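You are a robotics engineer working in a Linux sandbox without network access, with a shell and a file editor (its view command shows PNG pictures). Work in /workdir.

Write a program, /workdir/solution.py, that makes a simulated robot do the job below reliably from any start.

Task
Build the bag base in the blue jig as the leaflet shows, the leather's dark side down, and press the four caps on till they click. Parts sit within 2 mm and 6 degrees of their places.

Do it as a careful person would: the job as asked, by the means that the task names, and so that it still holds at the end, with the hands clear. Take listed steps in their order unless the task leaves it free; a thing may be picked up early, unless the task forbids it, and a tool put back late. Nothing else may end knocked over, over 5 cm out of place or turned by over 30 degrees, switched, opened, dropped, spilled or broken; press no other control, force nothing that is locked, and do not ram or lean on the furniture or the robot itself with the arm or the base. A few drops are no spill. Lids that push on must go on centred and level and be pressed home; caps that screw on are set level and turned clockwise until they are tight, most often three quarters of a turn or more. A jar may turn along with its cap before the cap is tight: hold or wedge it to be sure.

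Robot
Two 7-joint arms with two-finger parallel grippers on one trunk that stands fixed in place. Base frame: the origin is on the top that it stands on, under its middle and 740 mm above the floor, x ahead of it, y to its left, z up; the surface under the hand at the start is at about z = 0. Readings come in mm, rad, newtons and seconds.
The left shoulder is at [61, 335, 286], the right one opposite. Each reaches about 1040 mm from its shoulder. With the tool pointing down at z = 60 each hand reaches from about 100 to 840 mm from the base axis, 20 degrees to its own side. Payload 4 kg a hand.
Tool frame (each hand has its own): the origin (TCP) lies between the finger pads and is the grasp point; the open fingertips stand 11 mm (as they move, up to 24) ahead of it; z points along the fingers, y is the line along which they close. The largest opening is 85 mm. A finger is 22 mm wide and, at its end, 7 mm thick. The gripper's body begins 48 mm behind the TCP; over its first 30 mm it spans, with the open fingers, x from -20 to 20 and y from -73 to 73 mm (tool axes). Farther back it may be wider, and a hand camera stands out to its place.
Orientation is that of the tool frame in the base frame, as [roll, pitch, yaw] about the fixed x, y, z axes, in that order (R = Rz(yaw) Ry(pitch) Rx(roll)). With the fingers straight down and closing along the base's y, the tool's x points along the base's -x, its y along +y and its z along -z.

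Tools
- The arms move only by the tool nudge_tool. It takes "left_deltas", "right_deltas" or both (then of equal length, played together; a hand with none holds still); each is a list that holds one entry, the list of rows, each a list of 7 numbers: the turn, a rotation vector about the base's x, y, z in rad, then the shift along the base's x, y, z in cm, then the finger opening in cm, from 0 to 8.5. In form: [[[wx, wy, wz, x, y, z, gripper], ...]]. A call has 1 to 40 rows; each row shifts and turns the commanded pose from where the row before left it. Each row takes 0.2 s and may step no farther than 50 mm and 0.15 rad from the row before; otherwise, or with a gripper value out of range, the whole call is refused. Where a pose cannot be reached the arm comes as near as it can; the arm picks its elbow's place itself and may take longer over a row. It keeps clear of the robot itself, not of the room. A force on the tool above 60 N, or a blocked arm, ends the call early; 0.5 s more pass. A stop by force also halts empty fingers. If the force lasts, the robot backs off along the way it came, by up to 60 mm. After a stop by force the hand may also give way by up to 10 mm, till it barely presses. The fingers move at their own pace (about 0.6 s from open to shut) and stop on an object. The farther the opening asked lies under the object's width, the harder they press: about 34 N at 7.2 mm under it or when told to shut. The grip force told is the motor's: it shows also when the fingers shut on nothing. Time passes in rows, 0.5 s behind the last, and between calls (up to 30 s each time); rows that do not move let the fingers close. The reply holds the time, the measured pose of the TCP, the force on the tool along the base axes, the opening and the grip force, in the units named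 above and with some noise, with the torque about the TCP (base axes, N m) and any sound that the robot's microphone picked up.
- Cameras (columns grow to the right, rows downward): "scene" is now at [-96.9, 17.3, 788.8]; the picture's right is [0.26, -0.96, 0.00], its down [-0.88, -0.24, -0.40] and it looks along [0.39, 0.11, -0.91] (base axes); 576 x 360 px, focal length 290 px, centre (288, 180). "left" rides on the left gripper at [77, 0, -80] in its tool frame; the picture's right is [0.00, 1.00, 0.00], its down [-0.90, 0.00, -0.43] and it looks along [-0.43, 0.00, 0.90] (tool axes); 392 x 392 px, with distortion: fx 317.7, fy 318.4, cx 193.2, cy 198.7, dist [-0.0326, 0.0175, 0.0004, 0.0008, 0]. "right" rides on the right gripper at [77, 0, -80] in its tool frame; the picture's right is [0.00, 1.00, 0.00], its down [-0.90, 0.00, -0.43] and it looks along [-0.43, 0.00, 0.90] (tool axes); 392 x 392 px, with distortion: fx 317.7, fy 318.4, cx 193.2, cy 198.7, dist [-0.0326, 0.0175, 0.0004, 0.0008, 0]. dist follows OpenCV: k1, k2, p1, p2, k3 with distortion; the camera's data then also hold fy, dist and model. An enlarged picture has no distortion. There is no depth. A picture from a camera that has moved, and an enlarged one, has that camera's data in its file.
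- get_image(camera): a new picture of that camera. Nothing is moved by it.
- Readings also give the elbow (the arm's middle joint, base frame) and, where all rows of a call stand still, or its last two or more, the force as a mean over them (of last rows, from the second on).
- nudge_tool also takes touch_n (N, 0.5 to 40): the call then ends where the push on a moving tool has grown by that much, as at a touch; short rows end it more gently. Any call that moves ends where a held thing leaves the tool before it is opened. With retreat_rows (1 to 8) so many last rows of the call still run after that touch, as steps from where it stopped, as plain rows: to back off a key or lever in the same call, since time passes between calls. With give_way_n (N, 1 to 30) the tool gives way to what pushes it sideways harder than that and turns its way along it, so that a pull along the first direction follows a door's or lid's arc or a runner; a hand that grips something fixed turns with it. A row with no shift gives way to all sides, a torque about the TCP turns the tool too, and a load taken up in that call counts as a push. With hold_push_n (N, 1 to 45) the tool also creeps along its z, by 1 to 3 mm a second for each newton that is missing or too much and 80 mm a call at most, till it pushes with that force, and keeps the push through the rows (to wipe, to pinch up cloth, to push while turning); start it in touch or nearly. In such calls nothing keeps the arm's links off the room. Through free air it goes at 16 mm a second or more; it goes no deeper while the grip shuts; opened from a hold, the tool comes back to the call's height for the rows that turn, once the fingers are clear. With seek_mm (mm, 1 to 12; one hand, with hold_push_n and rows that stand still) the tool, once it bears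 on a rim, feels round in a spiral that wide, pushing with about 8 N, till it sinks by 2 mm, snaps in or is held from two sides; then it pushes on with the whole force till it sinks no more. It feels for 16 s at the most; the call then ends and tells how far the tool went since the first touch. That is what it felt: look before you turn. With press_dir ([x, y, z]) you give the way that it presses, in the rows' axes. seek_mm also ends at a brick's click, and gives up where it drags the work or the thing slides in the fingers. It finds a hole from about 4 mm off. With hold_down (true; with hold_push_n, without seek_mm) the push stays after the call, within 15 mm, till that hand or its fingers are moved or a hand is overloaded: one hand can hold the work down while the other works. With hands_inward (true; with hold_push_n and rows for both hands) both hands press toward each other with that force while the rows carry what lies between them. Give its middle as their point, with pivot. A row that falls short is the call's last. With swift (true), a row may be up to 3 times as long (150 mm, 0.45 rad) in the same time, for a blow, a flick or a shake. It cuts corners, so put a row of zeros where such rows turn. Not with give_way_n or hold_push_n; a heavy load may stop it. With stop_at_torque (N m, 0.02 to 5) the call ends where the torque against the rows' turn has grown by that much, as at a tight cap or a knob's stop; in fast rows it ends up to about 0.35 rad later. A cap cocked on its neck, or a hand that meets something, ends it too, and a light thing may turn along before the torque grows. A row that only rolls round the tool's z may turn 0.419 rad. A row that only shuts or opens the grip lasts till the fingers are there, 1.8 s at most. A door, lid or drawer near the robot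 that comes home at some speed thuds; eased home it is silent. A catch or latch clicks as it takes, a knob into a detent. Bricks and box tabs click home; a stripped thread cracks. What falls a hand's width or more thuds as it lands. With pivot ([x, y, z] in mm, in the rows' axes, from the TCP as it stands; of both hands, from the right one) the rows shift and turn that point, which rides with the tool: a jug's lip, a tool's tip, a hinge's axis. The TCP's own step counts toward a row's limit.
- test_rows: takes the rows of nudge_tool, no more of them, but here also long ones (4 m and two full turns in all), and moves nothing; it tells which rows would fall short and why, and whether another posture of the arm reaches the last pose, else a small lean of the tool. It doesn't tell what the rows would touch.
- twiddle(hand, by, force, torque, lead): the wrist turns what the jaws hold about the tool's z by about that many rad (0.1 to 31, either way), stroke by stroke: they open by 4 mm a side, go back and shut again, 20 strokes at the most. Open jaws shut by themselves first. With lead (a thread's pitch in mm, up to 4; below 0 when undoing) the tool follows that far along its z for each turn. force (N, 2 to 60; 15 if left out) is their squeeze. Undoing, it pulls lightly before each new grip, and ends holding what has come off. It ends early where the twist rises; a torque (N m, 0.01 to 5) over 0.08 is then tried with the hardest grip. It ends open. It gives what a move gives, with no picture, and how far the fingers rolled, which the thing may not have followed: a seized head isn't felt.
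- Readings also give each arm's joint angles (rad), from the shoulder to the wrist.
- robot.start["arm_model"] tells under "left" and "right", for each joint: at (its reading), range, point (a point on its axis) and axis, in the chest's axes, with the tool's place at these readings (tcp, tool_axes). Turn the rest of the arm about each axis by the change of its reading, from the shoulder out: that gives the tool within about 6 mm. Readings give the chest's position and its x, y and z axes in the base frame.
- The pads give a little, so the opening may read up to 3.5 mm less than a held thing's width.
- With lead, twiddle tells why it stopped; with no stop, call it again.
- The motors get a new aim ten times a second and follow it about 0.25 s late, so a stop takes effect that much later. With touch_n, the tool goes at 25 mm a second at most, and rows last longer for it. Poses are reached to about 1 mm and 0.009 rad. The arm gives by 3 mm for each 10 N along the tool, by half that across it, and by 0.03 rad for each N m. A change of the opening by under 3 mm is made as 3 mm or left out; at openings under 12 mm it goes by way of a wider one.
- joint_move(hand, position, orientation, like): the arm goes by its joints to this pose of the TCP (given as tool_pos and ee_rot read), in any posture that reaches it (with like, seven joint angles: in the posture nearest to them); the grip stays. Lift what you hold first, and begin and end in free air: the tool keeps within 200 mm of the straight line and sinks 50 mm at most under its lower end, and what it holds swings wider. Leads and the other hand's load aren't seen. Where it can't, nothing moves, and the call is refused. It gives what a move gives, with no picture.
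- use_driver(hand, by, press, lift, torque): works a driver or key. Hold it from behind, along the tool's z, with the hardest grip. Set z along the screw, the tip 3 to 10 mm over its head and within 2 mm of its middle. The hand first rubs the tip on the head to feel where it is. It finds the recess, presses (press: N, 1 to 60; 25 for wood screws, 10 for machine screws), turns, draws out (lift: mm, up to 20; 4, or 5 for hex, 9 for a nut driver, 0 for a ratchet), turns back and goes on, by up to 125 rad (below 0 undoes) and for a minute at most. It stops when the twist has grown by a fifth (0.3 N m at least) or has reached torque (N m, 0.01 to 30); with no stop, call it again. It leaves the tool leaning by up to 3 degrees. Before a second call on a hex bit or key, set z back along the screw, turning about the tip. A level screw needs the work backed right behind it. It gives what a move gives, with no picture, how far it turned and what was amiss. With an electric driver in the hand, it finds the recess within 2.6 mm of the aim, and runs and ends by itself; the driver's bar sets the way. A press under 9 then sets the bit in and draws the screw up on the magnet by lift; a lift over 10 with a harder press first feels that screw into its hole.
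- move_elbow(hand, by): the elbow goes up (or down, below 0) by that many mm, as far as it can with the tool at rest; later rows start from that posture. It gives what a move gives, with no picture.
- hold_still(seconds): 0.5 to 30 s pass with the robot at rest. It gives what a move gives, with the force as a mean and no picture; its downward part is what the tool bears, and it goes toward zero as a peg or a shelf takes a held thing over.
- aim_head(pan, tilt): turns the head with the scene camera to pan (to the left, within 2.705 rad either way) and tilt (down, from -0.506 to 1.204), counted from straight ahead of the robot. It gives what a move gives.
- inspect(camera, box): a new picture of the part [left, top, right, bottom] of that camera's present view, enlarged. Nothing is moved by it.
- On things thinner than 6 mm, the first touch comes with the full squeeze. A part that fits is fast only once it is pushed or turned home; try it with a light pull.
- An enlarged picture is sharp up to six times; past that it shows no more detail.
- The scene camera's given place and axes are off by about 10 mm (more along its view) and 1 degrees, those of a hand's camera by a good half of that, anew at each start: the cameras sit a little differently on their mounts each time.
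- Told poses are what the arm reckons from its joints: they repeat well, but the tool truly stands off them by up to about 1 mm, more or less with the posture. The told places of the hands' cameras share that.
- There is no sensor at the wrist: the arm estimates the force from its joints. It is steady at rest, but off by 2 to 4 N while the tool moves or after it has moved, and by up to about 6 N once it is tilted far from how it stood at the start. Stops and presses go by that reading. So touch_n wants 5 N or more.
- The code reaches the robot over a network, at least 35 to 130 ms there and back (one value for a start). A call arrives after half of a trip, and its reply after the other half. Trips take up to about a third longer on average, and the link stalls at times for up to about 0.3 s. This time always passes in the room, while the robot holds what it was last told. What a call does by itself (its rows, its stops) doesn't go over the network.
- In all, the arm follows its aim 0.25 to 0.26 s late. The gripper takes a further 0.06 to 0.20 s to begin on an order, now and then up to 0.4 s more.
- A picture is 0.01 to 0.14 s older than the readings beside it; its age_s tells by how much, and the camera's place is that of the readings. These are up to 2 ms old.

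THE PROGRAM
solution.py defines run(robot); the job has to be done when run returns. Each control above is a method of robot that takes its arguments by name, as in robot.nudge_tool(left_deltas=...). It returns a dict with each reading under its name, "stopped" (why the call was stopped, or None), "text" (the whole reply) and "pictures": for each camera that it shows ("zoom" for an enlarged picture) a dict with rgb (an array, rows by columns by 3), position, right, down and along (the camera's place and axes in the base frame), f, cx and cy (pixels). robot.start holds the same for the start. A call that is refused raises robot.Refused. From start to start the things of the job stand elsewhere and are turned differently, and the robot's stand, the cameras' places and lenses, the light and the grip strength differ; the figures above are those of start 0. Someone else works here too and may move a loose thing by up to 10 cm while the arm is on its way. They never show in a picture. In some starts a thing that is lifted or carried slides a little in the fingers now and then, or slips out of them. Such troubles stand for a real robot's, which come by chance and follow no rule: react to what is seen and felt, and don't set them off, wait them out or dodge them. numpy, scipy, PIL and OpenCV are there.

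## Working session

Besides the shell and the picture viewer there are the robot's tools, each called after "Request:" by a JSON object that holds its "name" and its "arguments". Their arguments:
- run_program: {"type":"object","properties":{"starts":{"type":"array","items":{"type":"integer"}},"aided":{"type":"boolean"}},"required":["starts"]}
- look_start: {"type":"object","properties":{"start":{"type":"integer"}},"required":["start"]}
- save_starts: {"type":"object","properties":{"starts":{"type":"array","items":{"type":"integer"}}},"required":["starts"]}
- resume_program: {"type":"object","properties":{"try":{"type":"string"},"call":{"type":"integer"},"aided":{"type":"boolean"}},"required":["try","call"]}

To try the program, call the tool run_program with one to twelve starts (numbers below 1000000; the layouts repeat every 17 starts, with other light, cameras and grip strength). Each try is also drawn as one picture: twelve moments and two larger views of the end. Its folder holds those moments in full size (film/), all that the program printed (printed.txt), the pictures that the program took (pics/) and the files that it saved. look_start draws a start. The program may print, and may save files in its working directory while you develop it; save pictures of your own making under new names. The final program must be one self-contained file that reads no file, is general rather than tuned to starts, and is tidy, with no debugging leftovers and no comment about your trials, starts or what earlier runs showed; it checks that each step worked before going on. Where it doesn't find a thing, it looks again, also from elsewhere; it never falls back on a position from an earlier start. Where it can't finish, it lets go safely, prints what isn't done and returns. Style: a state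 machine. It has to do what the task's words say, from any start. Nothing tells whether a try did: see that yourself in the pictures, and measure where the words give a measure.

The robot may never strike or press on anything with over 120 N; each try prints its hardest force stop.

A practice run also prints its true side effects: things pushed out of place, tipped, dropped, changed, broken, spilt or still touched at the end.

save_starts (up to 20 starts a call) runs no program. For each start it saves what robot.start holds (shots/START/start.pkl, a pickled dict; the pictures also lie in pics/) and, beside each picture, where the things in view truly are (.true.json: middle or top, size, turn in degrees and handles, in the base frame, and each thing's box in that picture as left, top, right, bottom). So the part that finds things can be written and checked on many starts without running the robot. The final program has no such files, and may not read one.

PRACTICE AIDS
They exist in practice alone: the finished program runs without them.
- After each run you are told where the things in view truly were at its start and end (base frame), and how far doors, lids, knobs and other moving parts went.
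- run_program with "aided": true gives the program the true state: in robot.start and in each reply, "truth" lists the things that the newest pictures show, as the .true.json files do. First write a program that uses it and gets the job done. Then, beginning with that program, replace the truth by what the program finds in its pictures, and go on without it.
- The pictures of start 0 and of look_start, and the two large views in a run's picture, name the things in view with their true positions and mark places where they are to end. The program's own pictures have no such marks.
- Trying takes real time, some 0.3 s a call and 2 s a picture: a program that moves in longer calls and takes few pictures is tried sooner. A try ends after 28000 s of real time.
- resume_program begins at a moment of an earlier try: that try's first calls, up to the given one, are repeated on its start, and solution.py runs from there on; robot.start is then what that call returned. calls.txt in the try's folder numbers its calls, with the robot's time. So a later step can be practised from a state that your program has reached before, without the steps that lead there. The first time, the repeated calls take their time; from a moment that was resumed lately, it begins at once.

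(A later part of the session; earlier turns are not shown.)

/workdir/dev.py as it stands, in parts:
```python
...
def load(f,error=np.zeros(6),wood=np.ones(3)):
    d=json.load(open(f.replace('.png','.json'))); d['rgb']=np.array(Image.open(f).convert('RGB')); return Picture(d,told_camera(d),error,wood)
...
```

```bash
cd /workdir && cat src/40_build.py
```

```text
# ---------------------------------------------------------------- the job

OPENINGS = {"foot": 14.0, "cap": 24.0, "panel": 68.0}  # on the way down to a part, and to let it go
WIDTHS = {"foot": 2 * PIN_RADIUS, "cap": 2 * CAP_RADIUS, "panel": PANEL_SIZE[1]}
SQUEEZES = {"foot": 0.0, "cap": 0.0, "panel": 50.0}


def shape_of(kind):
    return "panel" if kind in PANELS else kind


@dataclass
class Held:
    kind: str
    frame: Frame  # the part in the hand
    origin: Frame  # where it lay
    failures: int = 0


class Builder:
    """The state machine. Each state is a method that gives the next one, or raises a Setback."""

    def __init__(self, robot):
        self.robot = robot
        self.arms = [Arm(robot, "left"), Arm(robot, "right")]
        self.arm = self.arms[0]  # the one at work
        self.scene = Camera(robot, "scene")
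        self.scene.wood = np.array([140.0, 134.0, 109.0])
        self.jig = None  # the middle of its top, x along it
        self.sightings = {}  # kind: rough frames of the loose ones, best first
        self.stands = []  # boxes round the rack and the pegs
        self.bare = []  # points of the board where nothing lies
        self.feet = [False] * 4
        self.layers = 0
        self.caps = [False] * 4
        self.held = None
        self.setbacks = 0

    def run(self):
        state = self.survey
        while state is not None:
            try:
                state = state()
            except (Setback, self.robot.Refused) as setback:
                self.setbacks += 1
                print(f"Setback while at '{state.__name__}': {setback}")
                state = self.recover if self.setbacks < MOST_SETBACKS else None

    @property
    def wanted(self):
        """The kind of part that the leaflet asks for next."""
        if not all(self.feet):
            return "foot"
        return list(PANELS)[self.layers] if self.layers < len(PANELS) else "cap"

    @property
    def fitting(self):
        """The state that fits the held part."""
        return {"foot": self.fit_foot, "panel": self.fit_panel, "cap": self.fit_cap}[shape_of(self.held.kind)]

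    # -- helpers

    def grips(self, kind):
        return -2.5 < self.arm.opening - WIDTHS[shape_of(kind)] < 1.5

    def use(self, arm):
        for other in self.arms:
            if other is not arm:
                other.park()
        self.arm = arm
        arm.come_out()

    def boxes(self, but_near=None):
        """What the hand has to keep clear of."""
        boxes = [(self.jig, JIG_SIZE / 2 - 9), (self.jig.moved([0, 0, -4, 0, 0, 0]), JIG_SIZE / 2), *self.stands]
        boxes += [(Frame.level(at_height(place, PIN_TOP + 2)), 4.0)
                  for place, filled in zip(self.jig.outer(PATTERN), self.feet) if filled]
        boxes += [(Frame.level(at_height(foot.p, 33.0)), 9.0) for foot in self.sightings["foot"]]
        return [box for box in boxes if but_near is None or level_distance(box[0].p, but_near) > 14]

    def strain(self, arm, path):
        """How ill a path suits an arm: near the ends of its reach, or of its wrist's turn."""
        comfort = min(arm.comfort(target) for target in path)
        twist = max(abs(target[3] - arm.bearing(target) - arm.side * np.pi) for target in path)
        return (max(0.0, 15 - comfort) / 10 + 10 * max(0.0, twist - 2.7) + 0.1 * abs(path[0][3] - arm.aim[3])
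                + 1.0 * (arm is not self.arm))

    def choose(self, options):
        """Takes the cheapest of the options (cost, arm, path) that is in reach; gives its path."""
        ranked = sorted(options, key=lambda option: option[0] + self.strain(*option[1:]))[:40]
        for arm in dict.fromkeys(option[1] for option in ranked):
            self.use(arm)
            for _, _, path in [option for option in ranked if option[1] is arm]:
                if arm.reaches(*arm.route(path[0]), *path[1:]):
                    return path
        raise Setback("no way to reach it")

    def small_grasps(self, arm, kind, part):
        """Ways (cost, pose) to take a foot by its pin, or a cap by its sides."""
        points, boxes = hand_points(OPENINGS[kind]), self.boxes(but_near=part.p)
        axis = part.R[:, 2]
        if part.tilt < 0.9:
            tips = part.outer([0, 0, 3.0 if kind == "foot" else 1.2 - CAP_HEIGHT])
            ways = [(2 * abs(lean), pose(tips + UP * 5 * abs(lean), yaw, lean))
                    for yaw in np.arange(12) * np.pi / 6 for lean in (0.0, 0.2, -0.2)]
        else:
            tips = part.outer([0, 0, 12.5]) - UP * 5
            yaw = np.arctan2(-axis[1], -axis[0])
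            ways = [(5 * abs(turn) + 2 * abs(lean), pose(tips + UP * 8 * abs(lean), yaw + turn, lean))
                    for turn in (0.0, 0.2, -0.2, 0.4, -0.4) for lean in (0.0, 0.2, -0.2)]
        for _, grasp in ways:
            grasp[3] = arm.wound(grasp, grasp[3])
        return [(cost + max(0.0, 6 - clearance(hand_frame(grasp).outer(points), boxes)), grasp) for cost, grasp in ways]

    def panel_grasps(self, arm, kind, part):
        """Ways (cost, pose) to take a panel across its width."""
        ways = []
        for offset in (0.0, 30.0, -30.0, 72.0, -72.0):
            for turn in (0.0, np.pi):
                for lean in (0.0, 0.2, -0.2):
                    tips = part.outer([offset, 0, -PANELS[kind] - 2.5 - finger_rise(WIDTHS["panel"])])
                    grasp = pose(tips, arm.wound(tips, part.yaw + turn), lean)
                    ways.append((abs(offset) / 50 + 5 * abs(lean) + 0.3 * abs(grasp[3] - arm.side * np.pi / 2), grasp))
        return ways

    def jig_yaw(self, arm, across):
        """A yaw of the hand with its camera along the jig, or across it toward the robot."""
        usual = 0.0 if across else arm.side * np.pi / 2
        return arm.wound(self.jig.p, usual + wrap(self.jig.yaw + across * np.pi / 2 - usual, np.pi))

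    def take_jig(self, frame):
        """Note the jig's new place, keeping its pockets' numbers."""
        self.jig = Frame.level(at_height(frame.p, JIG_TOP), self.jig.yaw + wrap(frame.yaw - self.jig.yaw, np.pi))

    def carrying(self, target, yaw):
        """The pose that brings the held part, upright, to this point, with the hand at about this yaw."""
        hand = Frame.level(target, yaw).times(self.held.frame.inverse())
        return hand_pose(hand, yaw)

    def part_height(self):
        return self.arm.frame.times(self.held.frame).p[2]

    def let_go(self, gap):
        self.arm.grip(gap)
        self.held = None

    # -- states

    def survey(self):
        """Park both arms and look over the table with the scene camera."""
        for arm in self.arms[::-1]:
            arm.park()
        self.robot.aim_head(pan=0.0, tilt=1.2)
        told = told_camera(self.robot.get_image(camera="scene")["pictures"]["scene"])
        tiles = [np.array([x, y, 14.0]) for x in (130.0, 390.0) for y in (-370.0, -30.0, 310.0)]
        pictures = [self.scene.picture(told, around(tile, [150, 190, 0])) for tile in tiles]
        jig = find_slab(pictures, "jig", (*WORK_MIDDLE, 24.0), WORK_HALF)
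        if jig is None:
            raise Setback("the jig is not in sight")
        if self.jig is None:
            self.jig = jig
            self.scene.wood = learn_wood(pictures, jig)
        self.take_jig(jig)
        for picture in pictures:
            picture.wood = self.scene.wood
        for kind in list(PANELS)[self.layers:]:
            panel = find_slab(pictures, kind, (*WORK_MIDDLE, 24.0), WORK_HALF)
            self.sightings[kind] = [panel] if panel else []
        slabs = [(self.jig, JIG_SIZE / 2 - 5)]
        slabs += [(panel, PANEL_SIZE / 2 + 14) for kind in list(PANELS)[self.layers:] for panel in self.sightings[kind]]
        for kind in ("foot", "cap"):
            found = sorted((spot for picture, tile in zip(pictures, tiles)
                            for spot in find_small(picture, kind, tile, (170.0, 230.0))), key=lambda spot: -spot[0])
            self.sightings[kind] = []
            for _, point in found:
                if (clearance(point[None], slabs if kind == "cap" else slabs[:1]) > 0
                        and all(level_distance(point, other.p) > 12 for other in self.sightings[kind])):
                    self.sightings[kind].append(Frame.level(point))
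        if not self.stands:
            self.stands = [(panel, PANEL_SIZE / 2 + 8) for kind in PANELS for panel in self.sightings[kind]]
            self.stands += [(Frame.level(at_height(cap.p, 24.0)), 9.0) for cap in self.sightings["cap"][:4]]
        wood, points = likeness_plan(pictures, "board", (*WORK_MIDDLE, BOARD_TOP), WORK_HALF, 0.5)
        room = cv2.distanceTransform(np.uint8(cv2.blur(wood, (3, 3)) > 0.4), cv2.DIST_L2, 3) * 2
        self.bare = list(points[::10, ::10][room[::10, ::10] > 35])
        if all(arm.calibrated for arm in self.arms):
            return self.inspect
        return self.calibrate

    def calibrate(self):
        """Find how a hand's camera truly sits, from the empty pockets, and feel the jig's height."""
        arm = next(arm for arm in self.arms[::-1] if not arm.calibrated)
        self.use(arm)
        arm.camera.wood = self.scene.wood
        arm.gap = 85.0
        arm.travel(arm.view(self.jig.p, self.jig_yaw(arm, False), 270.0))
        jig = find_slab([arm.look()], "jig", at_height(self.jig.p, 24.0), 180.0)
        if jig is None:
            raise Setback("the jig is not where it was seen")
        scene_jig = self.jig
        self.take_jig(jig)
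        arm.gap = 0.0
        arm.travel(pose(self.jig.p + UP * 8, self.jig_yaw(arm, False)))
        if not arm.lower(JIG_TOP - 7, step=1.0) or abs(arm.pose[2] - JIG_TOP) > 3:
            raise Setback("the jig's top is not where it should be")
        arm.table += arm.pose[2] - JIG_TOP
        arm.aim = arm.pose
        arm.rise(JIG_TOP + 15)
        arm.gap = 85.0
        sights, along = [], self.jig_yaw(arm, False)
        for turn, shift in ((0.0, 50.0), (0.0, -50.0), (1.0, 0.0), (-np.pi / 2, -50.0), (-np.pi / 2, 50.0), (-0.8, 0.0)):
            arm.travel(arm.view(self.jig.outer([0, shift, 0]), along + arm.side * turn, 195.0))
            picture = arm.look(self.jig.outer(PATTERN * [1.35, 2.7, 1]))
            for k, place in enumerate(self.jig.outer(PATTERN)):
                pocket, support = locate_circle(picture, place, POCKET, 13)
                if support > 0.6:
                    sights.append((picture, k, picture.project(pocket.p)))
            if len(sights) < 3:
                raise Setback("the pockets are not seen")
            arm.camera.error, self.jig, scatter = calibrate_camera(sights, self.jig, arm.camera.error)
        if len(sights) < 18 or scatter > 0.8:
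            arm.camera.error = np.zeros(6)
            raise Setback("the views of the pockets do not agree")
        arm.camera.wood = learn_wood([arm.look()], self.jig)
        arm.calibrated = True
        if arm is self.arms[-1]:
            self.correct_scene(self.jig.p - scene_jig.p)
        return self.seek if all(arm.calibrated for arm in self.arms) else self.calibrate

    def correct_scene(self, shift):
        """Bring the scene camera, and what it has shown, in line with the hands."""
        told = told_camera(self.robot.get_image(camera="scene")["pictures"]["scene"])
        self.scene.error = self.scene.error + np.append(shift @ told.R, np.zeros(3))
        for frame in {id(f): f for f in [*sum(self.sightings.values(), []), *(top for top, _ in self.stands)]}.values():
            frame.p = frame.p + shift
        self.bare = [point + shift for point in self.bare]

    def inspect(self):
        """Look at the jig from close by and note what is properly in it."""
        arm = self.arm
        self.use(arm)
        arm.gap = 85.0
        arm.travel(arm.view(self.jig.p, self.jig_yaw(arm, True), 200.0))
        picture = arm.look(self.jig.outer(PATTERN * [1.8, 4, 1]))
        jig = find_slab([picture], "jig", at_height(self.jig.p, 24.0), 150.0)
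        if jig is None or level_distance(jig.p, self.jig.p) > 20:
            raise Setback("the jig is not where it was seen")
        self.take_jig(jig)
        middle = picture.plan(Frame.level(at_height(jig.p, 36.0), jig.yaw), (50, 15), 0.5)[0]
        kinds = ["jig", *PANELS]
        top = int(np.argmax([likeness(picture, middle, kind).mean() for kind in kinds]))
        if top == 0:
            self.layers = 0
            places = []
            for k, place in enumerate(self.jig.outer(PATTERN)):
                head = Frame.level(at_height(place, HEAD_TOP))
                self.feet[k] = likeness(picture, picture.plan(head, 5, 1)[0], "foot").mean() > 0.4
                found, support = locate(picture, *((head, HEAD) if self.feet[k] else (Frame.level(place), POCKET)), 7)
                if support < 0.5:
                    raise Setback("a pocket is neither empty nor properly filled")
                places.append(found.p)
            self.take_jig(pattern_frame(np.array(places)))
        else:
            panel, support = locate(picture, Frame.level(at_height(jig.p, STACK_TOPS[top]), self.jig.yaw), PANEL, 7, "xyw")
            panel, support = fit([picture], panel, PANEL, "xyzuvw")
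            if support < 0.5 or np.abs(panel.outer(PATTERN)[:, 2] - STACK_TOPS[top]).max() > 1.5:
                raise Setback("the panel does not lie flat on the stack")
            self.layers = top
            self.take_jig(panel)
        return self.finish if all(self.caps) else self.seek

    def seek(self):
        """Look closely at the next part, and take it."""
        kind = self.wanted
        if not self.sightings[kind]:
            raise Setback(f"no {kind} is in sight")
        rough = self.sightings[kind].pop(0)
        part = self.measure_panel(kind, rough) if kind in PANELS else self.measure_small(kind, rough)
        return self.grasp(kind, part)

    def measure_small(self, kind, rough):
        options = []
        for arm in self.arms:
            for cost, grasp in self.small_grasps(arm, kind, rough):
                back = pose(rough.p + UP * 80 + 60 * heading(grasp[3]), *grasp[3:])
                options.append((cost, arm, [back, pose(rough.p + UP * 48, *grasp[3:]), grasp]))
        for arm in self.arms:
            arm.gap = 40.0
        first, second, _ = self.choose(options)
        arm = self.arm
        arm.travel(first)
        pictures = [arm.look(around(rough.p, 32))]
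        spots = [point for _, point in find_small(pictures[0], kind, rough.p, 60.0)]
        if not spots:
            raise Setback(f"the {kind} is not where it was seen")
        near = min(spots, key=lambda point: level_distance(point, rough.p))
        arm.travel(pose(near + UP * 48, *second[3:]))
        pictures.append(arm.look(around(near, 24)))
        part = measure_foot(pictures, near) if kind == "foot" else measure_cap(pictures, near)
        if part is None:
            raise Setback(f"the {kind} could not be measured")
        return part

    def measure_panel(self, kind, rough):
        options = []
        for arm in self.arms:
            arm.gap = 85.0
            for cost, grasp in self.panel_grasps(arm, kind, rough):
                for shift in (0.0, 35.0):
                    view = arm.view(rough.p + [shift, 0, 0], grasp[3], 215.0)
                    options.append((cost + shift / 100, arm, [view, grasp]))
        view, _ = self.choose(options)
        self.arm.travel(view)
        picture = self.arm.look()
        slab = find_slab([picture], kind, rough.p, 150.0)
        if slab is None:
            raise Setback(f"the {kind} is not where it was seen")
        part, _ = fit([picture], slab, PANEL, "xyzw", widths=(5.0, 2.5, 1.5))
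        part, support = fit([picture], part, PANEL, "xyzuvw")
        if support < 0.5:
            raise Setback(f"the {kind} could not be measured")
        return part

    def grasp(self, kind, part):
        arm, shape = self.arm, shape_of(kind)
        arm.gap = OPENINGS[shape]
        ways = self.panel_grasps(arm, kind, part) if kind in PANELS else self.small_grasps(arm, kind, part)
        grasp, = self.choose([(cost, arm, [grasp]) for cost, grasp in ways])
        above = raised(grasp, 17.0 if shape == "foot" else 10.0)
        arm.travel(above)
        arm.settle(above, 0.5)
        if arm.lower(arm.aim[2] - above[2] + grasp[2]):
            raise Setback(f"the fingers met something beside the {kind}")
        arm.grip(SQUEEZES[shape])
        if not self.grips(kind):
            raise Setback(f"the fingers missed the {kind}")
        hand = arm.frame
        if kind in PANELS:
            part = part.moved([0, 0, 0, 0, 0, np.pi * (abs(wrap(part.yaw - grasp[3])) > np.pi / 2)])
        elif part.tilt < 0.1:
            part = Frame.level(part.p, arm.pose[3])
        self.held = Held(kind, hand.inverse().times(part), part)
        self.held.frame.p[1] = 0.0
        arm.look(around(part.p, 22) if kind not in PANELS else None)
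        arm.move(raised(arm.aim, 12.0), step=6.0)
        if part.tilt > 0.1 and kind not in PANELS:
            return self.set_down
        return self.fitting

    def look_at_place(self, point, yaw, height, half):
        """A picture of this point from straight above it."""
        arm = self.arm
        lean = self.carrying(point, yaw)[4]
        lens = hand_frame(pose(np.zeros(3), yaw, lean)).times(arm.lens_place)
        arm.travel(pose(at_height(point - lens.p + 8 * -heading(yaw), height), yaw, lean))
        return arm.look(around(point, half))

    def fit_foot(self):
        arm = self.arm
        k = self.feet.index(False)
        yaw = self.jig_yaw(arm, True)
        place = self.jig.outer(PATTERN[k])
        pocket, support = locate_circle(self.look_at_place(place, yaw, TRAVEL_HEIGHT, 20), place, POCKET, 10)
        if support < 0.6:
            raise Setback("the pocket is not where it was seen")
        above = self.carrying(pocket.p + UP * (HEAD_HEIGHT + 3), yaw)
        arm.travel(above)
        arm.look(around(arm.frame.p, 22))
        arm.settle(above)
        arm.lower(arm.aim[2] - 3 - (JIG_TOP - POCKET_FLOOR) - 4, step=1.5)
        if self.part_height() > HEAD_TOP + 2:
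            raise Setback("the foot did not go into its pocket")
        arm.move(raised(arm.aim, 0.5))
        self.let_go(OPENINGS["foot"])
        return self.inspect

    def fit_panel(self):
        arm, kind = self.arm, self.held.kind
        yaw = self.jig_yaw(arm, False)
        top = STACK_TOPS[self.layers]
        stack = Frame.level(at_height(self.jig.p, top), self.jig.yaw)
        side = heading(yaw + np.pi / 2) * np.sign(heading(yaw + np.pi / 2)[0])
        pictures = []
        for pair in (PATTERN[:2], PATTERN[2:]):
            middle = stack.outer(pair.mean(0))
            arm.travel(pose(at_height(middle + 76 * side, top + 80), yaw, self.carrying(middle, yaw)[4]))
            pictures.append(arm.look(around(middle, 36)))
        if self.layers == 0:
            found = [locate(pictures[k // 2], Frame.level(place), HEAD, 7) for k, place in enumerate(stack.outer(PATTERN))]
            stack, support = pattern_frame(np.array([head.p for head, _ in found])), min(s for _, s in found)
        else:
            stack, support = fit(pictures, match(pictures[0], stack, PANEL, 7), PANEL, "xyw", widths=(2.5, 1.2, 0.6))
        if support < 0.5:
            raise Setback("the pins are not where they were seen")
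        self.take_jig(stack)
        yaw = self.jig_yaw(arm, False)
        arm.travel(self.carrying(at_height(stack.p, PIN_TOP + PANELS[kind] + 12), yaw))
        local = self.held.frame.outer(PANEL.points)
        shown = PANEL.only((local[:, 0] > 16) | (np.abs(local[:, 1]) < 20))
        panel, support = fit([arm.look()], arm.frame.times(self.held.frame), shown, "xyzuvw", widths=(3.0, 1.5, 0.7, 0.6))
        if support < 0.5:
            raise Setback("the panel is not in the hand as it was taken")
        self.held.frame = arm.frame.inverse().times(panel)
        above = self.carrying(at_height(stack.p, PIN_TOP + PANELS[kind] + 2.5), yaw)
        arm.settle(above)
        arm.lower(arm.aim[2] - 2.5 - (PIN_TOP - top) - 3, step=1.5)
        if self.part_height() - PANELS[kind] > PIN_TOP - 4:
            raise Setback("the panel did not go over the pins")
        arm.move(raised(arm.aim, 0.5))
        self.let_go(OPENINGS["panel"])
        return self.inspect

    def fit_cap(self):
        arm = self.arm
        k = self.caps.index(False)
        yaw = self.jig_yaw(arm, True)
        place = at_height(self.jig.outer(PATTERN[k]), PIN_TOP - 2.5)
        pin, support = locate(self.look_at_place(place, yaw, TRAVEL_HEIGHT, 10), Frame.level(place), PIN, 6)
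        if support < 0.5:
            raise Setback("the pin is not where it was seen")
        arm.travel(self.carrying(at_height(pin.p, PIN_TOP + CAP_HEIGHT + 6), yaw))
        cap = arm.frame.times(self.held.frame)
        cap, support = fit([arm.look(around(cap.p, 12))], cap, CROWN, "xy")
        self.held.frame = arm.frame.inverse().times(cap)
        arm.settle(self.carrying(at_height(pin.p, PIN_TOP + CAP_HEIGHT + 2), yaw))
        arm.lower(arm.aim[2] - 12, step=1.0)
        if self.part_height() - CAP_HEIGHT > PIN_TOP - 1.5:
            raise Setback("the cap did not go onto its pin")
        arm.lower(arm.aim[2] - 16, force=30.0, step=1.0)
        arm.lower(arm.aim[2] - 3, force=5.0, step=1.0)
        arm.move(pose(arm.pose[:3] + UP * 0.5, *arm.aim[3:]), step=3.0)
        self.let_go(OPENINGS["cap"])
        arm.rise(TRAVEL_HEIGHT)
        arm.look(around(at_height(pin.p, PIN_TOP), 14))
        self.caps[k] = True
        return self.inspect

    def set_down(self):
        """Stand the held part on a bare spot of the board, as nearly upright as the hand can lean."""
        arm, held = self.arm, self.held
        axis = held.frame.R[:, 2]
        lean = float(np.clip(np.arctan2(axis[0], -axis[2]), -0.4, 1.05))
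        points, boxes = hand_points(OPENINGS["cap"]), self.boxes()
        options = []
        for spot in self.bare:
            for yaw in np.arange(4) * np.pi / 2:
                down = pose(np.zeros(3), arm.wound(spot, yaw), lean)
                down[:3] = spot + UP * HEAD_HEIGHT - hand_frame(down).outer(held.frame.p)
                room = min(clearance(hand_frame(down).outer(points), boxes), clearance(spot[None], boxes) - 20)
                wrist = hand_frame(down).outer([0, 0, -WRIST_LENGTH])
                if wrist[0] < spot[0] + 30:
                    options.append((max(0.0, 15 - room) + level_distance(spot, self.jig.p) / 100, arm,
                                    [pose(at_height(down, TRAVEL_HEIGHT), down[3]), raised(down, 50), down]))
        start, _, down = self.choose(options)
        arm.travel(start)
        arm.move(raised(down, 50), raised(down, 12))
        if not arm.lower(down[2] - 8, step=1.5):
            raise Setback("the board was not felt")
        spot = arm.frame.times(held.frame).p
        arm.move(raised(arm.aim, 1.0))
        self.let_go(OPENINGS["cap"] + 4)
        arm.move(raised(arm.aim, 50), start)
        self.sightings[held.kind].insert(0, Frame.level(at_height(spot, 14.0)))
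        return self.seek

    def recover(self):
        """Get clear after a setback, and choose how to go on."""
        arm = self.arm
        arm.rest()
        if self.held and not self.grips(self.held.kind):
            self.held = None
        if not arm.parked:
            if not self.held and arm.gap < arm.opening + 2:
                arm.grip(min(arm.opening + 10, 85.0))
            arm.rise(TRAVEL_HEIGHT, step=8.0)
        if not self.held:
            return self.survey
        self.held.failures += 1
        return self.find_jig if self.held.failures < 2 else self.set_down

    def find_jig(self):
        """With a part in the hand, look for the jig again from higher up."""
        arm = self.arm
        pictures = []
        for shift in (70.0, -40.0):
            view = arm.view(self.jig.p + [shift, 0, 0], arm.side * np.pi / 2, 280.0)
            arm.travel(view)
            pictures.append(arm.look())
        jig = find_slab(pictures, "jig", at_height(self.jig.p, 24.0), 250.0)
        if jig is None:
            raise Setback("the jig is not in sight")
        self.take_jig(jig)
        return self.fitting

    def finish(self):
        for arm in self.arms:
            arm.park()
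        return None


def run(robot):
    Builder(robot).run()
```

```bash
cd /workdir && ls runs | tail -8; cut -c1-200 runs/015_start0/log.txt | awk '/== seek/{f=1} f' | grep -v "choose\|fit_brass\|match_in\|grip" | sed 's/False/F/g;s/True/T/g;s/  */ /g' | tail -75
```

```text
011_start7
012_start0
012_start2
013_start0
013_start2
014_start0
015_start0
015_start2
[178] truth foot(91,-69,12 y127 t0)
[179] == fit_foot left 212.6 [np.T_, np.T_, np.T_, np.F_] 0 [F, F, F, F] F([-0.07 0. 3.31] yaw -180.00 tilt 179.5)
[182] locate_circle -> (F([235.01 -21.97 28. ] yaw 0.00 tilt 0.0), 0.88)
[185] truth foot(234,-21,41 y127 t0)
[190] settle 5 [234.96 -21.95 42.31 -0. 0.01 -0.01] [-0.05 -0.03 -0.41 3.98 3. 3. ]
[191] lower 29.96 T [235.01 -21.79 36.1 0. 0.01 -0. ] [0.3, -0.8, 0.0] 4.0
[193] == inspect left 228.8 [np.T_, np.T_, np.T_, np.F_] 0 [F, F, F, F] 
[196] truth foot(235,-22,35 y128 t0)
[196] find_slab jig -> F([218.42 52.72 24. ] yaw 90.07 tilt 0.0)
[196] locate -> (F([205.82 128.64 31. ] yaw 0.00 tilt 0.0), 0.90)
[196] locate -> (F([236.28 128.46 31. ] yaw 0.00 tilt 0.0), 0.88)
[196] locate -> (F([205.86 -22.85 31. ] yaw 0.00 tilt 0.0), 0.90)
[196] locate -> (F([236.39 -22.33 31. ] yaw 0.00 tilt 0.0), 0.90)
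[196] pattern_frame -> F([221.09 52.98 31. ] yaw 90.04 tilt 0.0)
[196] == seek left 231.4 [np.T_, np.T_, np.T_, np.T_] 0 [F, F, F, F] 
[200] find_slab leather -> F([348.14 322.9 24. ] yaw 90.07 tilt 0.0)
[200] fit xyzw -> (F([348.14 322.4 25.3 ] yaw 89.93 tilt 0.0), 0.97)
[200] fit xyzuvw -> (F([348.13 322.42 25.4 ] yaw 89.93 tilt 0.1), 0.97)
[200] == grasp left 236.3 [np.T_, np.T_, np.T_, np.T_] 0 [F, F, F, F] 
[204] settle 2 [348.13 322.4 24.64 1.57 0. 0. ] [ 0.01 0.3 -0.04 2.95 0. -1.59]
[205] lower 14.69 F [348.09 322.7 15. 1.57 0. 0. ] [-0.7, 0.9, -0.5] 68.5
[209] == fit_panel left 245.5 [np.T_, np.T_, np.T_, np.T_] 0 [F, F, F, F] F([ 0.28 0. -10.2 ] yaw -179.83 tilt 179.9)
[212] truth leather(295,127,119 y-90 t0)
[215] truth leather(296,-22,119 y-90 t0)
[215] locate -> (F([204.46 128.3 31. ] yaw 0.00 tilt 0.0), 0.94)
[215] locate -> (F([234.79 128.14 31. ] yaw 0.00 tilt 0.0), 0.54)
[215] locate -> (F([204.42 -21.98 31. ] yaw 0.00 tilt 0.0), 0.92)
[215] locate -> (F([234.76 -21.48 31. ] yaw 0.00 tilt 0.0), 0.52)
[215] pattern_frame -> F([219.61 53.24 31. ] yaw 90.00 tilt 0.0)
[218] truth leather(218,54,61 y-90 t0)
[218] fit xyzuvw -> (F([217.08 53.5 64.68] yaw 89.71 tilt 1.6), 0.96)
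[226] settle 8 [220.42 53.26 41.43 1.57 0.01 -0.03] [-0.46 0.14 0.28 6.23 7.7 1.34]
[227] lower 19.74 T [220.24 53.52 26.31 1.58 0.01 -0.03] [-0.1, -0.4, 1.3] 56.1
[229] == inspect left 269.0 [np.T_, np.T_, np.T_, np.T_] 0 [F, F, F, F] 
[232] truth leather(220,54,34 y-90 t0) foot(235,129,35 y145 t0)
[232] find_slab jig -> F([219.61 53.24 24. ] yaw 90.07 tilt 0.0)
[232] locate xyw -> (F([220.18 54.45 35. ] yaw 90.12 tilt 0.0), 0.55)
[232] fit xyzuvw -> (F([219.53 53.85 36.58] yaw 90.22 tilt 0.7), 0.90)
[232] !! Setback the panel does not lie flat on the stack
[232] == recover left 273.7 [np.T_, np.T_, np.T_, np.T_] 0 [F, F, F, F] 
[234] == survey left 276.2 [np.T_, np.T_, np.T_, np.T_] 0 [F, F, F, F] 
[244] find_slab jig -> F([220. 54. 24.] yaw 90.07 tilt 0.0)
[244] find_slab leather -> F([226. 56. 24.] yaw 90.87 tilt 0.0)
[244] find_slab stiffener -> F([170. 322. 24.] yaw 90.87 tilt 0.0)
[244] find_slab lining -> F([260. 326. 24.] yaw 90.87 tilt 0.0)
[244] {'leather': [[226.0, 56.0]], 'stiffener': [[170.0, 322.0]], 'lining': [[260.0, 326.0]], 'foot': [], 'cap': [[296.0, -188.0], [295.0, -138.0], [297.0, -289.0], [296.0, -238.0], [180.0, -66.0], [1
[244] == inspect left 283.2 [np.T_, np.T_, np.T_, np.T_] 0 [F, F, F, F] 
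[248] find_slab jig -> F([220. 54. 24.] yaw 90.07 tilt 0.0)
[248] locate xyw -> (F([220.39 54.59 35. ] yaw 90.13 tilt 0.0), 0.50)
[248] fit xyzuvw -> (F([219.66 53.89 36.72] yaw 90.30 tilt 0.7), 0.90)
[248] !! Setback the panel does not lie flat on the stack
[248] == recover left 294.4 [np.T_, np.T_, np.T_, np.T_] 0 [F, F, F, F] 
[250] == survey left 296.9 [np.T_, np.T_, np.T_, np.T_] 0 [F, F, F, F] 
[260] find_slab jig -> F([220. 54. 24.] yaw 90.07 tilt 0.0)
[260] find_slab leather -> F([226. 56. 24.] yaw 90.87 tilt 0.0)
[260] find_slab stiffener -> F([170. 322. 24.] yaw 90.87 tilt 0.0)
[260] find_slab lining -> F([260. 326. 24.] yaw 90.87 tilt 0.0)
[260] {'leather': [[226.0, 56.0]], 'stiffener': [[170.0, 322.0]], 'lining': [[260.0, 326.0]], 'foot': [], 'cap': [[296.0, -188.0], [295.0, -138.0], [297.0, -289.0], [296.0, -238.0], [179.0, 173.0], [1
[260] == inspect left 303.0 [np.T_, np.T_, np.T_, np.T_] 0 [F, F, F, F] 
[264] find_slab jig -> F([220. 54. 24.] yaw 90.07 tilt 0.0)
[264] locate xyw -> (F([220.25 54.38 35. ] yaw 90.17 tilt 0.0), 0.62)
[264] fit xyzuvw -> (F([219.61 53.79 36.5 ] yaw 90.30 tilt 0.7), 0.91)
[264] !! Setback the panel does not lie flat on the stack
[264] == recover left 315.0 [np.T_, np.T_, np.T_, np.T_] 0 [F, F, F, F] 
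[266] == survey left 318.3 [np.T_, np.T_, np.T_, np.T_] 0 [F, F, F, F] 
[276] find_slab jig -> F([220. 54. 24.] yaw 90.07 tilt 0.0)
[276] find_slab leather -> F([226. 56. 24.] yaw 90.87 tilt 0.0)
[276] find_slab stiffener -> F([170. 322. 24.] yaw 90.87 tilt 0.0)
[276] find_slab lining -> F([260. 326. 24.] yaw 90.87 tilt 0.0)
[276] {'leather': [[226.0, 56.0]], 'stiffener': [[170.0, 322.0]], 'lining': [[260.0, 326.0]], 'foot': [], 'cap': [[296.0, -188.0], [295.0, -138.0], [297.0, -289.0], [296.0, -238.0], [180.0, -66.0], [1
[276] == inspect left 324.4 [np.T_, np.T_, np.T_, np.T_] 0 [F, F, F, F] 
[280] find_slab jig -> F([220. 52. 24.] yaw 90.07 tilt 0.0)
[280] locate xyw -> (F([220.15 54.33 35. ] yaw 90.11 tilt 0.0), 0.55)
[280] fit xyzuvw -> (F([219.51 53.73 36.73] yaw 90.19 tilt 0.6), 0.90)
[280] !! Setback the panel does not lie flat on the stack
```

```bash
cd /workdir && ls shots/0 shots/0/pics; python -c "
import json,glob
for f in glob.glob('shots/0/**/*scene*.true.json',recursive=True):
    d=json.load(open(f))
    for t in (d if isinstance(d,list) else d.get('things',d)): print({k:v for k,v in t.items() if k!='box'})
"
```

```text
shots/0:
pics
start.pkl

shots/0/pics:
000_left.json
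000_left.png
000_left.true.json
000_right.json
000_right.png
000_right.true.json
000_scene.json
000_scene.png
000_scene.true.json
{'name': 'brown leather panel', 'centre': [348.0, 323.0, 23.0], 'size': [200.0, 56.0, 4.0], 'yaw': -90.0, 'tilt': 0, 'foot_top_z': [21.0, 25.0]}
{'name': 'grey stiffener panel', 'centre': [172.0, 323.0, 23.0], 'size': [200.0, 56.0, 3.0], 'yaw': -90.0, 'tilt': 0, 'foot_top_z': [21.0, 24.0]}
{'name': 'red lining panel', 'centre': [260.0, 323.0, 23.0], 'size': [200.0, 56.0, 3.0], 'yaw': -90.0, 'tilt': 0, 'foot_top_z': [21.0, 24.0]}
{'name': 'thread spool', 'centre': [635.0, -307.0, 32.0], 'size': [42.0, 42.0, 64.0], 'yaw': -90.0, 'tilt': 0, 'foot_top_z': [0.0, 65.0]}
{'name': 'thread spool', 'centre': [650.0, -387.0, 32.0], 'size': [42.0, 42.0, 64.0], 'yaw': -90.0, 'tilt': 0, 'foot_top_z': [0.0, 65.0]}
{'name': 'bag base leaflet', 'centre': [524.0, 367.0, 133.0], 'size': [420.0, 193.0, 265.0], 'yaw': -83.0, 'tilt': 0, 'foot_top_z': [0.0, 265.0]}
{'name': 'bag base board', 'centre': [260.0, 53.0, 11.0], 'size': [780.0, 250.0, 21.0], 'yaw': -90.0, 'tilt': 0, 'foot_top_z': [0.0, 21.0]}
{'name': 'thread spool', 'centre': [640.0, -467.0, 32.0], 'size': [42.0, 42.0, 64.0], 'yaw': -90.0, 'tilt': 0, 'foot_top_z': [0.0, 65.0]}
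{'name': 'blue base jig', 'centre': [220.0, 53.0, 19.0], 'size': [240.0, 90.0, 19.0], 'yaw': -90.0, 'tilt': 0, 'foot_top_z': [9.0, 28.0]}
```

```bash
cd /workdir && python -c "
import json,glob
for s in range(17):
  seen={}
  for f in glob.glob(f'shots/{s}/pics/*.true.json'):
    d=json.load(open(f))
    for t in (d if isinstance(d,list) else d.get('things',d)):
        if 'foot' in t['name'] or 'cap' in t['name']: seen[(t['name'],tuple(t['centre']))]=t
  print(s,[(t['name'].split()[-1],t['centre'],t['tilt'],t['foot_top_z']) for t in seen.values()])
  if s==2: print([t['size'] for t in seen.values()])
" | sed 's/\.0//g' | cut -c1-330; cut -c1-200 runs/015_start2/log.txt | awk '/== seek/{f=1} f' | grep  "measure_foot\|truth\|lower\|!!" | sed 's/False/F/g;s/True/T/g;s/  */ /g' | head -60
```

```text
0 []
1 [('foot', [408, -203, 7], 90, [-3, 18]), ('cap', [290, -237, 19], 0, [15, 24]), ('cap', [290, -287, 19], 0, [15, 24]), ('cap', [290, -337, 19], 0, [15, 24]), ('cap', [290, -387, 19], 0, [15, 24])]
2 [('foot', [165, -238, 21], 0, [9, 33]), ('foot', [373, -256, 21], 0, [9, 33]), ('cap', [290, -337, 19], 0, [15, 24])]
[[15, 15, 24], [15, 15, 24], [15, 15, 8]]
3 [('foot', [410, -148, 7], 90, [-3, 18])]
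4 []
5 [('cap', [290, -237, 19], 0, [15, 24]), ('cap', [290, -287, 19], 0, [15, 24]), ('cap', [290, -337, 19], 0, [15, 24]), ('cap', [290, -387, 19], 0, [15, 24])]
6 [('foot', [383, -270, 21], 0, [9, 33]), ('cap', [290, -137, 19], 0, [15, 24]), ('cap', [290, -187, 19], 0, [15, 24]), ('cap', [290, -237, 19], 0, [15, 24]), ('cap', [290, -287, 19], 0, [15, 24])]
7 [('foot', [375, -212, 21], 0, [9, 33]), ('cap', [290, -137, 19], 0, [15, 24]), ('cap', [290, -187, 19], 0, [15, 24]), ('cap', [290, -237, 19], 0, [15, 24]), ('cap', [290, -287, 19], 0, [15, 24])]
8 [('foot', [345, -199, 21], 0, [9, 33])]
9 [('foot', [112, -189, 7], 90, [-1, 16]), ('foot', [204, -377, 21], 0, [9, 33]), ('foot', [112, -157, 7], 90, [-3, 18]), ('cap', [290, -287, 19], 0, [15, 24]), ('cap', [290, -337, 19], 0, [15, 24]), ('cap', [290, -387, 19], 0, [15, 24])]
10 []
11 []
12 []
13 [('foot', [168, -233, 21], 0, [9, 33]), ('foot', [394, -233, 12], 0, [0, 24])]
14 [('foot', [361, -300, 21], 0, [9, 33])]
15 [('foot', [330, -183, 21], 0, [9, 33])]
16 [('foot', [327, -288, 21], 0, [9, 33])]
[76] measure_foot -> F([ 235.61 -306.05 19.28] yaw 1.95 tilt 7.2)
[80] lower 22.26 F [ 235.76 -306.73 22.5 0.53 0. 0. ] [0.6, -0.1, 1.1] 13.7
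[83] truth foot(236,-306,21 y89 t1)
[88] lower 12.32 T [321.81 8.43 22.64 0.01 0.06 0. ] [-1.1, -0.5, 1.1] 4.0
[95] truth foot(322,8,21 y59 t0)
[98] measure_foot -> F([321.26 8.63 19.21] yaw 0.01 tilt 1.5)
[103] lower 22.52 F [321.63 8.99 22.2 -0. 0.01 -0. ] [0.7, 0.2, 0.5] 13.9
[106] truth foot(322,9,21 y59 t0)
[113] truth foot(205,78,42 y59 t0)
[116] lower 29.88 T [205.86 77.79 36. -0.01 0.01 -0. ] [1.1, -0.5, 1.4] 4.0
[116] !! Setback the foot did not go into its pocket
[121] truth foot(293,-39,173 y149 t0)
[124] truth foot(183,-38,173 y149 t0)
[130] truth foot(205,77,41 y59 t0)
[135] lower 29.98 T [205.99 78.56 36. 0. 0.01 -0. ] [0.0, -1.1, 2.1] 4.0
[135] !! Setback the foot did not go into its pocket
[141] lower 11.99 T [321.88 8.24 21.9 0. 0.01 0. ] [-0.2, -0.9, 1.1] 4.0
[151] measure_foot -> F([322.13 8.6 18. ] yaw -0.00 tilt 0.6)
[156] lower 20.71 F [322.2 8.81 21.3 0. -0. 0. ] [0.8, 1.1, 1.5] 13.9
[166] truth foot(205,78,43 y59 t0)
[170] lower 30.23 T [205.47 78.14 34.9 0. -0. 0. ] [-0.2, -0.8, 0.7] 4.0
[175] truth foot(205,78,35 y50 t0)
[182] measure_foot -> F([ 372.92 -256.1 18.53] yaw 0.02 tilt 0.5)
[188] lower 21.35 F [ 372.92 -255.16 20.9 0. -0. 0. ] [1.3, -0.7, 1.7] 13.9
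[193] !! Setback the left arm was stopped: stopped in row 14 (left hand): the held thing left the tool; the commanded pose is now the measured one
[200] truth foot(315,38,21 y-46 t0)
[217] measure_foot -> F([314.99 38.24 19.16] yaw 0.00 tilt 1.1)
[223] lower 22.02 F [314.15 38.41 21.7 -0. 0. 0. ] [0.5, 0.7, 2.1] 14.4
[230] truth foot(308,76,70 y-46 t0)
[233] truth foot(235,78,41 y-47 t0)
[235] lower 29.84 T [235.85 77.91 35.7 -0.01 0. 0. ] [-0.2, -0.1, 2.0] 4.0
[240] truth foot(236,78,35 y-47 t0)
[248] measure_foot -> F([ 164.91 -237.76 18.94] yaw -0.21 tilt 6.6)
[284] !! Setback no way to reach it
[284] !! Setback no way to reach it
```

```bash
cd /workdir && grep -n "" runs/015_start2/log.txt | sed -n '/\[24[0-9]\]/,$p' | cut -c1-220 | head -20; sed -n 238,256p runs/015_start2/calls.txt | cut -c1-400; ls runs/015_start2 | head -20
```

```text
197:[240]       truth foot(236,78,35 y-47 t0)
198:[240]     find_slab jig -> F([218.14   3.42  24.  ] yaw 90.07 tilt 0.0)
199:[240]     locate -> (F([206.07  78.64  31.  ] yaw 0.00 tilt 0.0), 0.90)
200:[240]     locate -> (F([236.37  78.6   31.  ] yaw 0.00 tilt 0.0), 0.90)
201:[240]     locate -> (F([204.76 -71.73  28.  ] yaw 0.00 tilt 0.0), 1.00)
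202:[240]     locate -> (F([234.7  -71.82  28.  ] yaw 0.00 tilt 0.0), 1.00)
203:[240]     pattern_frame -> F([220.48   3.42  29.5 ] yaw 89.45 tilt 0.0)
204:[240] == seek left 291.9 [np.True_, np.True_, np.False_, np.False_] 0 [False, False, False, False] 
205:[241]    choose 1 left [ 170. -236.   17.    0.    0.    0.]
206:[248]     fit_brass -> (F([ 165.15 -237.85   17.91] yaw -1.79 tilt 1.6), 1.00)
207:[248]     match_in_space xyzuv -> (F([ 164.91 -237.76   18.94] yaw -0.21 tilt 6.6), 0.73)
208:[248]     measure_foot -> F([ 164.91 -237.76   18.94] yaw -0.21 tilt 6.6)
209:[248] == grasp left 300.0 [np.True_, np.True_, np.False_, np.False_] 0 [False, False, False, False] 
210:[284] !! Setback no way to reach it
211:[284] !! Setback no way to reach it
238 290.9 s nudge_tool
239 291.9 s hold_still
240 292.0 s inspect
241 292.2 s test_rows
242 295.2 s nudge_tool
243 296.3 s hold_still
244 296.4 s inspect
245 297.9 s nudge_tool
246 298.7 s nudge_tool
247 300.0 s hold_still
248 300.1 s inspect
249 301.0 s test_rows
250 301.1 s test_rows
251 301.1 s test_rows
252 301.2 s test_rows
253 301.3 s test_rows
254 301.3 s test_rows
255 301.4 s test_rows
256 301.5 s test_rows
calls.txt
film
film.png
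log.txt
p0007.pkl
p0008.pkl
p0009.pkl
p0010.pkl
p0011.pkl
p0012.pkl
p0016.pkl
p0022.pkl
p0025.pkl
p0028.pkl
p0031.pkl
p0034.pkl
p0037.pkl
p0039.pkl
p0046.pkl
p0052.pkl
```

```bash
cd /workdir && cat > solution.py <<'E'
import numpy as np
def run(robot):
    s=robot.start
    print(list(s.keys()), s['left_tool_pos'],s['left_ee_rot'],s['left_joint angles'],s['left_elbow'])
    for rows in ([[0,0,0,0,0,0.8,1.4]],[[0,0,0,0,0,-4,1.4]],[[0,0,0,0,0,0.8,1.4],[0,0,0.5,0,0,0,1.4]],[[0,0,0,1,0,0,1.4]],[[0,0,0,0,0,0,1.4]]):
        print(rows, robot.test_rows(left_deltas=[rows])['text'][:500])
E
```

```text
(no output)
```

Request:
{"name": "resume_program", "arguments": {"try": "015_start2", "call": 247, "aided": true}}

```text
start 2: the program ran to its end; ended at 300 s after 5 calls; force stops 0; side effects: none; picture: runs/016_start2/film.png
truly, at the start (base frame, mm): brown leather panel middle [348.0, 273.0, 23.0], turned -90.0 degrees; grey stiffener panel middle [172.0, 273.0, 23.0], turned -90.0 degrees; red lining panel middle [260.0, 273.0, 23.0], turned -90.0 degrees; brass bag foot middle [165.0, -238.0, 21.0], turned 81.0 degrees; brass bag foot middle [373.0, -256.0, 21.0], turned -48.0 degrees; silver rivet cap middle [290.0, -337.0, 19.0], turned -90.0 degrees; bag base leaflet middle [572.0, 265.0, 133.0], turned -91.0 degrees; thread spool middle [635.0, -357.0, 32.0], turned -90.0 degrees; thread spool middle [650.0, -437.0, 32.0], turned -90.0 degrees; bag base board middle [260.0, 3.0, 11.0], turned -90.0 degrees; thread spool middle [640.0, -517.0, 32.0], turned -90.0 degrees; blue base jig middle [220.0, 3.0, 19.0], turned -90.0 degrees
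truly, at the end (base frame, mm): brown leather panel middle [348.0, 273.0, 23.0], turned -90.0 degrees; grey stiffener panel middle [172.0, 273.0, 23.0], turned -90.0 degrees; red lining panel middle [260.0, 273.0, 23.0], turned -90.0 degrees; silver rivet cap middle [290.0, -287.0, 19.0], turned -90.0 degrees; silver rivet cap middle [290.0, -337.0, 19.0], turned -90.0 degrees; blue base jig middle [220.0, 3.0, 19.0], turned -90.0 degrees; bag base board middle [260.0, 3.0, 11.0], turned -90.0 degrees
['stopped', 'text', 't', 'left_tool_pos', 'left_ee_rot', 'left_wrist_force', 'left_mean force', 'left_wrist_torque', 'left_finger_gap', 'left_gripper_force', 'left_joint angles', 'left_elbow', 'right_tool_pos', 'right_ee_rot', 'right_wrist_force', 'right_mean force', 'right_wrist_torque', 'right_finger_gap', 'right_gripper_force', 'right_joint angles', 'right_elbow', 'chest position', 'chest axes', 'head pan, tilt', 'truth', 'pictures', 'arm_model'] [166.0, -238.2, 86.8] [3.14, 0.002, 3.14] [1.047, 0.96, -0.7, 1.283, 0.63, 1.119, 1.337] [237.0, 37.2, 530.0]
[[0, 0, 0, 0, 0, 0.8, 1.4]] left hand would fall short: row 1 (row 1: the arm would meet the other arm; short by 7.0 mm and 0.0 rad; no clear posture reaches the last pose from here; it does with the tool turned by [-0.262, 0.0, 0.0] rad about the base axes)
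[[0, 0, 0, 0, 0, -4, 1.4]] every row is in reach
[[0, 0, 0, 0, 0, 0.8, 1.4], [0, 0, 0.5, 0, 0, 0, 1.4]] left hand would fall short: row 1, 2 (row 1: the arm would meet the other arm; short by 7.0 mm and 0.0 rad; no clear posture reaches the last pose from here; it does with the tool turned by [-0.227, -0.122, 0.0] rad about the base axes)
[[0, 0, 0, 1, 0, 0, 1.4]] every row is in reach
[[0, 0, 0, 0, 0, 0, 1.4]] every row is in reach
```

```bash
cd /workdir && ls runs | tr '\n' ' '; ls runs/00[1-4]_start* -d | head -3; python - <<'E'
import glob,json,collections,re
F=collections.defaultdict(set)
for f in glob.glob('runs/00*_start*/pics/*.true.json')+glob.glob('shots/*/pics/*.true.json'):
    s=int(re.search(r'(?:start|shots/)(\d+)',f).group(1))
    if not re.search(r'/00\d_',f.split('pics')[1]): continue
    for t in json.load(open(f)):
        if 'foot' in t['name']: F[s].add((*map(int,t['centre']),t['tilt']))
for s in sorted(F): print(s,sorted(F[s]))
E
ls runs/002_start*/ | head -20
```

```text
002_start1 003_start1 004_start0 004_start10 004_start11 004_start12 004_start2 004_start3 004_start4 004_start5 004_start6 004_start7 004_start8 004_start9 005_start3 006_start3 007_start3 008_start3 009_start3 010_start1 010_start10 010_start14 010_start2 010_start7 010_start9 011_start14 011_start7 012_start0 012_start2 013_start0 013_start2 014_start0 015_start0 015_start2 016_start2 runs/002_start1
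runs/003_start1
runs/004_start0
picsTraceback (most recent call last):
  File "<stdin>", line 7, in <module>
TypeError: string indices must be integers, not 'str'
```

```bash
cd /workdir && ls runs/004_start3 runs/004_start3/pics; head -c 600 runs/004_start3/printed.txt; python - <<'E'
import glob,json,collections,re
F=collections.defaultdict(set)
for f in glob.glob('runs/004_start*/pics/*.true.json')+glob.glob('shots/*/pics/*.true.json'):
    s=int(re.search(r'(?:start|shots/)(\d+)',f).group(1))
    d=json.load(open(f))
    for t in (d if isinstance(d,list) else d['things']):
        if 'foot' in t['name']: F[s].add((*map(int,t['centre']),t['tilt']))
for s in sorted(F): print(s,sorted(F[s]))
E
```

```text
runs/004_start3:
calls.txt
feet.json
film
film.png
pics
printed.txt
solution.py

runs/004_start3/pics:
000_left.json
000_left.png
000_right.json
000_right.png
000_scene.json
000_scene.png
002_scene.json
002_scene.png
003_zoom.json
003_zoom.png
004_zoom.json
004_zoom.png
005_zoom.json
005_zoom.png
006_zoom.json
006_zoom.png
1 [(408, -203, 7, 90)]
2 [(165, -238, 21, 0), (373, -256, 21, 0)]
3 [(410, -148, 7, 90)]
6 [(383, -270, 21, 0)]
7 [(375, -212, 21, 0)]
8 [(345, -199, 21, 0)]
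9 [(112, -189, 7, 90), (112, -157, 7, 90), (204, -377, 21, 0)]
13 [(168, -233, 21, 0), (394, -233, 12, 0)]
14 [(361, -300, 21, 0)]
15 [(330, -183, 21, 0)]
16 [(327, -288, 21, 0)]
```

```bash
cd /workdir && for s in 0 2 3 4 5 6 7 8 9 10 11 12; do echo -n "$s: "; python -c "
import json
d=json.load(open('runs/004_start$s/feet.json'))
print([(*map(int,t['centre']),t['tilt']) if isinstance(t,dict) else t for t in d])
" | cut -c1-250; done
```

```text
0: [[[91.0, -68.0, 12.0], ['brass bag foot', 127.0, 0]], [[155.0, -166.0, 21.0], ['brass bag foot', 146.0, 0]], [[160.0, -112.0, 21.0], ['brass bag foot', -142.0, 0]], [[220.0, 53.0, 19.0], ['blue base jig', -90.0, 0]], [[338.0, -241.0, 21.0], ['brass b
2: [[[136.0, -153.0, 21.0], ['brass bag foot', 109.0, 0]], [[373.0, -256.0, 21.0], ['brass bag foot', -48.0, 0]], [[220.0, 3.0, 19.0], ['blue base jig', -90.0, 0]], [[165.0, -238.0, 21.0], ['brass bag foot', 81.0, 0]], [[236.0, -306.0, 21.0], ['brass ba
3: [[[139.0, -30.0, 21.0], ['brass bag foot', 166.0, 0]], [[217.0, -92.0, 21.0], ['brass bag foot', -171.0, 0]], [[79.0, -48.0, 12.0], ['brass bag foot', -28.0, 0]], [[410.0, -148.0, 7.0], ['brass bag foot', 84.0, 90]], [[220.0, 53.0, 19.0], ['blue base
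4: [[[86.0, -49.0, 12.0], ['brass bag foot', -10.0, 0]], [[223.0, -114.0, 21.0], ['brass bag foot', 118.0, 0]], [[183.0, -96.0, 21.0], ['brass bag foot', -90.0, 0]], [[220.0, 53.0, 19.0], ['blue base jig', -90.0, 0]], [[209.0, -308.0, 21.0], ['brass bag
5: [[[142.0, -89.0, 21.0], ['brass bag foot', -89.0, 0]], [[74.0, -171.0, 12.0], ['brass bag foot', -125.0, 0]], [[220.0, -47.0, 19.0], ['blue base jig', -90.0, 0]], [[178.0, -288.0, 21.0], ['brass bag foot', 140.0, 0]], [[246.0, -235.0, 21.0], ['brass 
6: [[[70.0, -68.0, 12.0], ['brass bag foot', 139.0, 0]], [[221.0, -193.0, 21.0], ['brass bag foot', -68.0, 0]], [[383.0, -270.0, 21.0], ['brass bag foot', 147.0, 0]], [[220.0, 53.0, 19.0], ['blue base jig', -90.0, 0]], [[173.0, -234.0, 21.0], ['brass ba
7: [[[119.0, -100.0, 7.0], ['brass bag foot', -90.0, 90]], [[112.0, -45.0, 7.0], ['brass bag foot', -89.0, 90]], [[375.0, -212.0, 21.0], ['brass bag foot', -57.0, 0]], [[220.0, 53.0, 19.0], ['blue base jig', -90.0, 0]], [[174.0, -230.0, 21.0], ['brass b
8: [[[139.0, -37.0, 21.0], ['brass bag foot', -151.0, 0]], [[345.0, -199.0, 21.0], ['brass bag foot', -140.0, 0]], [[220.0, -47.0, 19.0], ['blue base jig', -90.0, 0]], [[127.0, -279.0, 12.0], ['brass bag foot', 104.0, 0]], [[46.0, -189.0, 12.0], ['brass
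9: [[[112.0, -157.0, 7.0], ['brass bag foot', 90.0, 90]], [[220.0, -47.0, 19.0], ['blue base jig', -90.0, 0]], [[112.0, -189.0, 7.0], ['brass bag foot', -89.0, 90]], [[204.0, -377.0, 21.0], ['brass bag foot', -49.0, 0]], [[297.0, -206.0, 21.0], ['brass 
10: [[[105.0, 73.0, 12.0], ['brass bag foot', -137.0, 0]], [[82.0, -53.0, 12.0], ['brass bag foot', 168.0, 0]], [[220.0, 53.0, 19.0], ['blue base jig', -90.0, 0]], [[210.0, -277.0, 21.0], ['brass bag foot', -56.0, 0]], [[334.0, -324.0, 21.0], ['brass bag
11: [[[141.0, -80.0, 21.0], ['brass bag foot', 45.0, 0]], [[104.0, -91.0, 12.0], ['brass bag foot', 61.0, 0]], [[177.0, -196.0, 21.0], ['brass bag foot', 79.0, 0]], [[220.0, -47.0, 19.0], ['blue base jig', -90.0, 0]], [[312.0, -133.0, 21.0], ['brass bag 
12: [[[54.0, -166.0, 12.0], ['brass bag foot', 19.0, 0]], [[188.0, -148.0, 21.0], ['brass bag foot', 157.0, 0]], [[220.0, 3.0, 19.0], ['blue base jig', -90.0, 0]], [[160.0, -329.0, 21.0], ['brass bag foot', -28.0, 0]], [[297.0, -381.0, 21.0], ['brass bag
```

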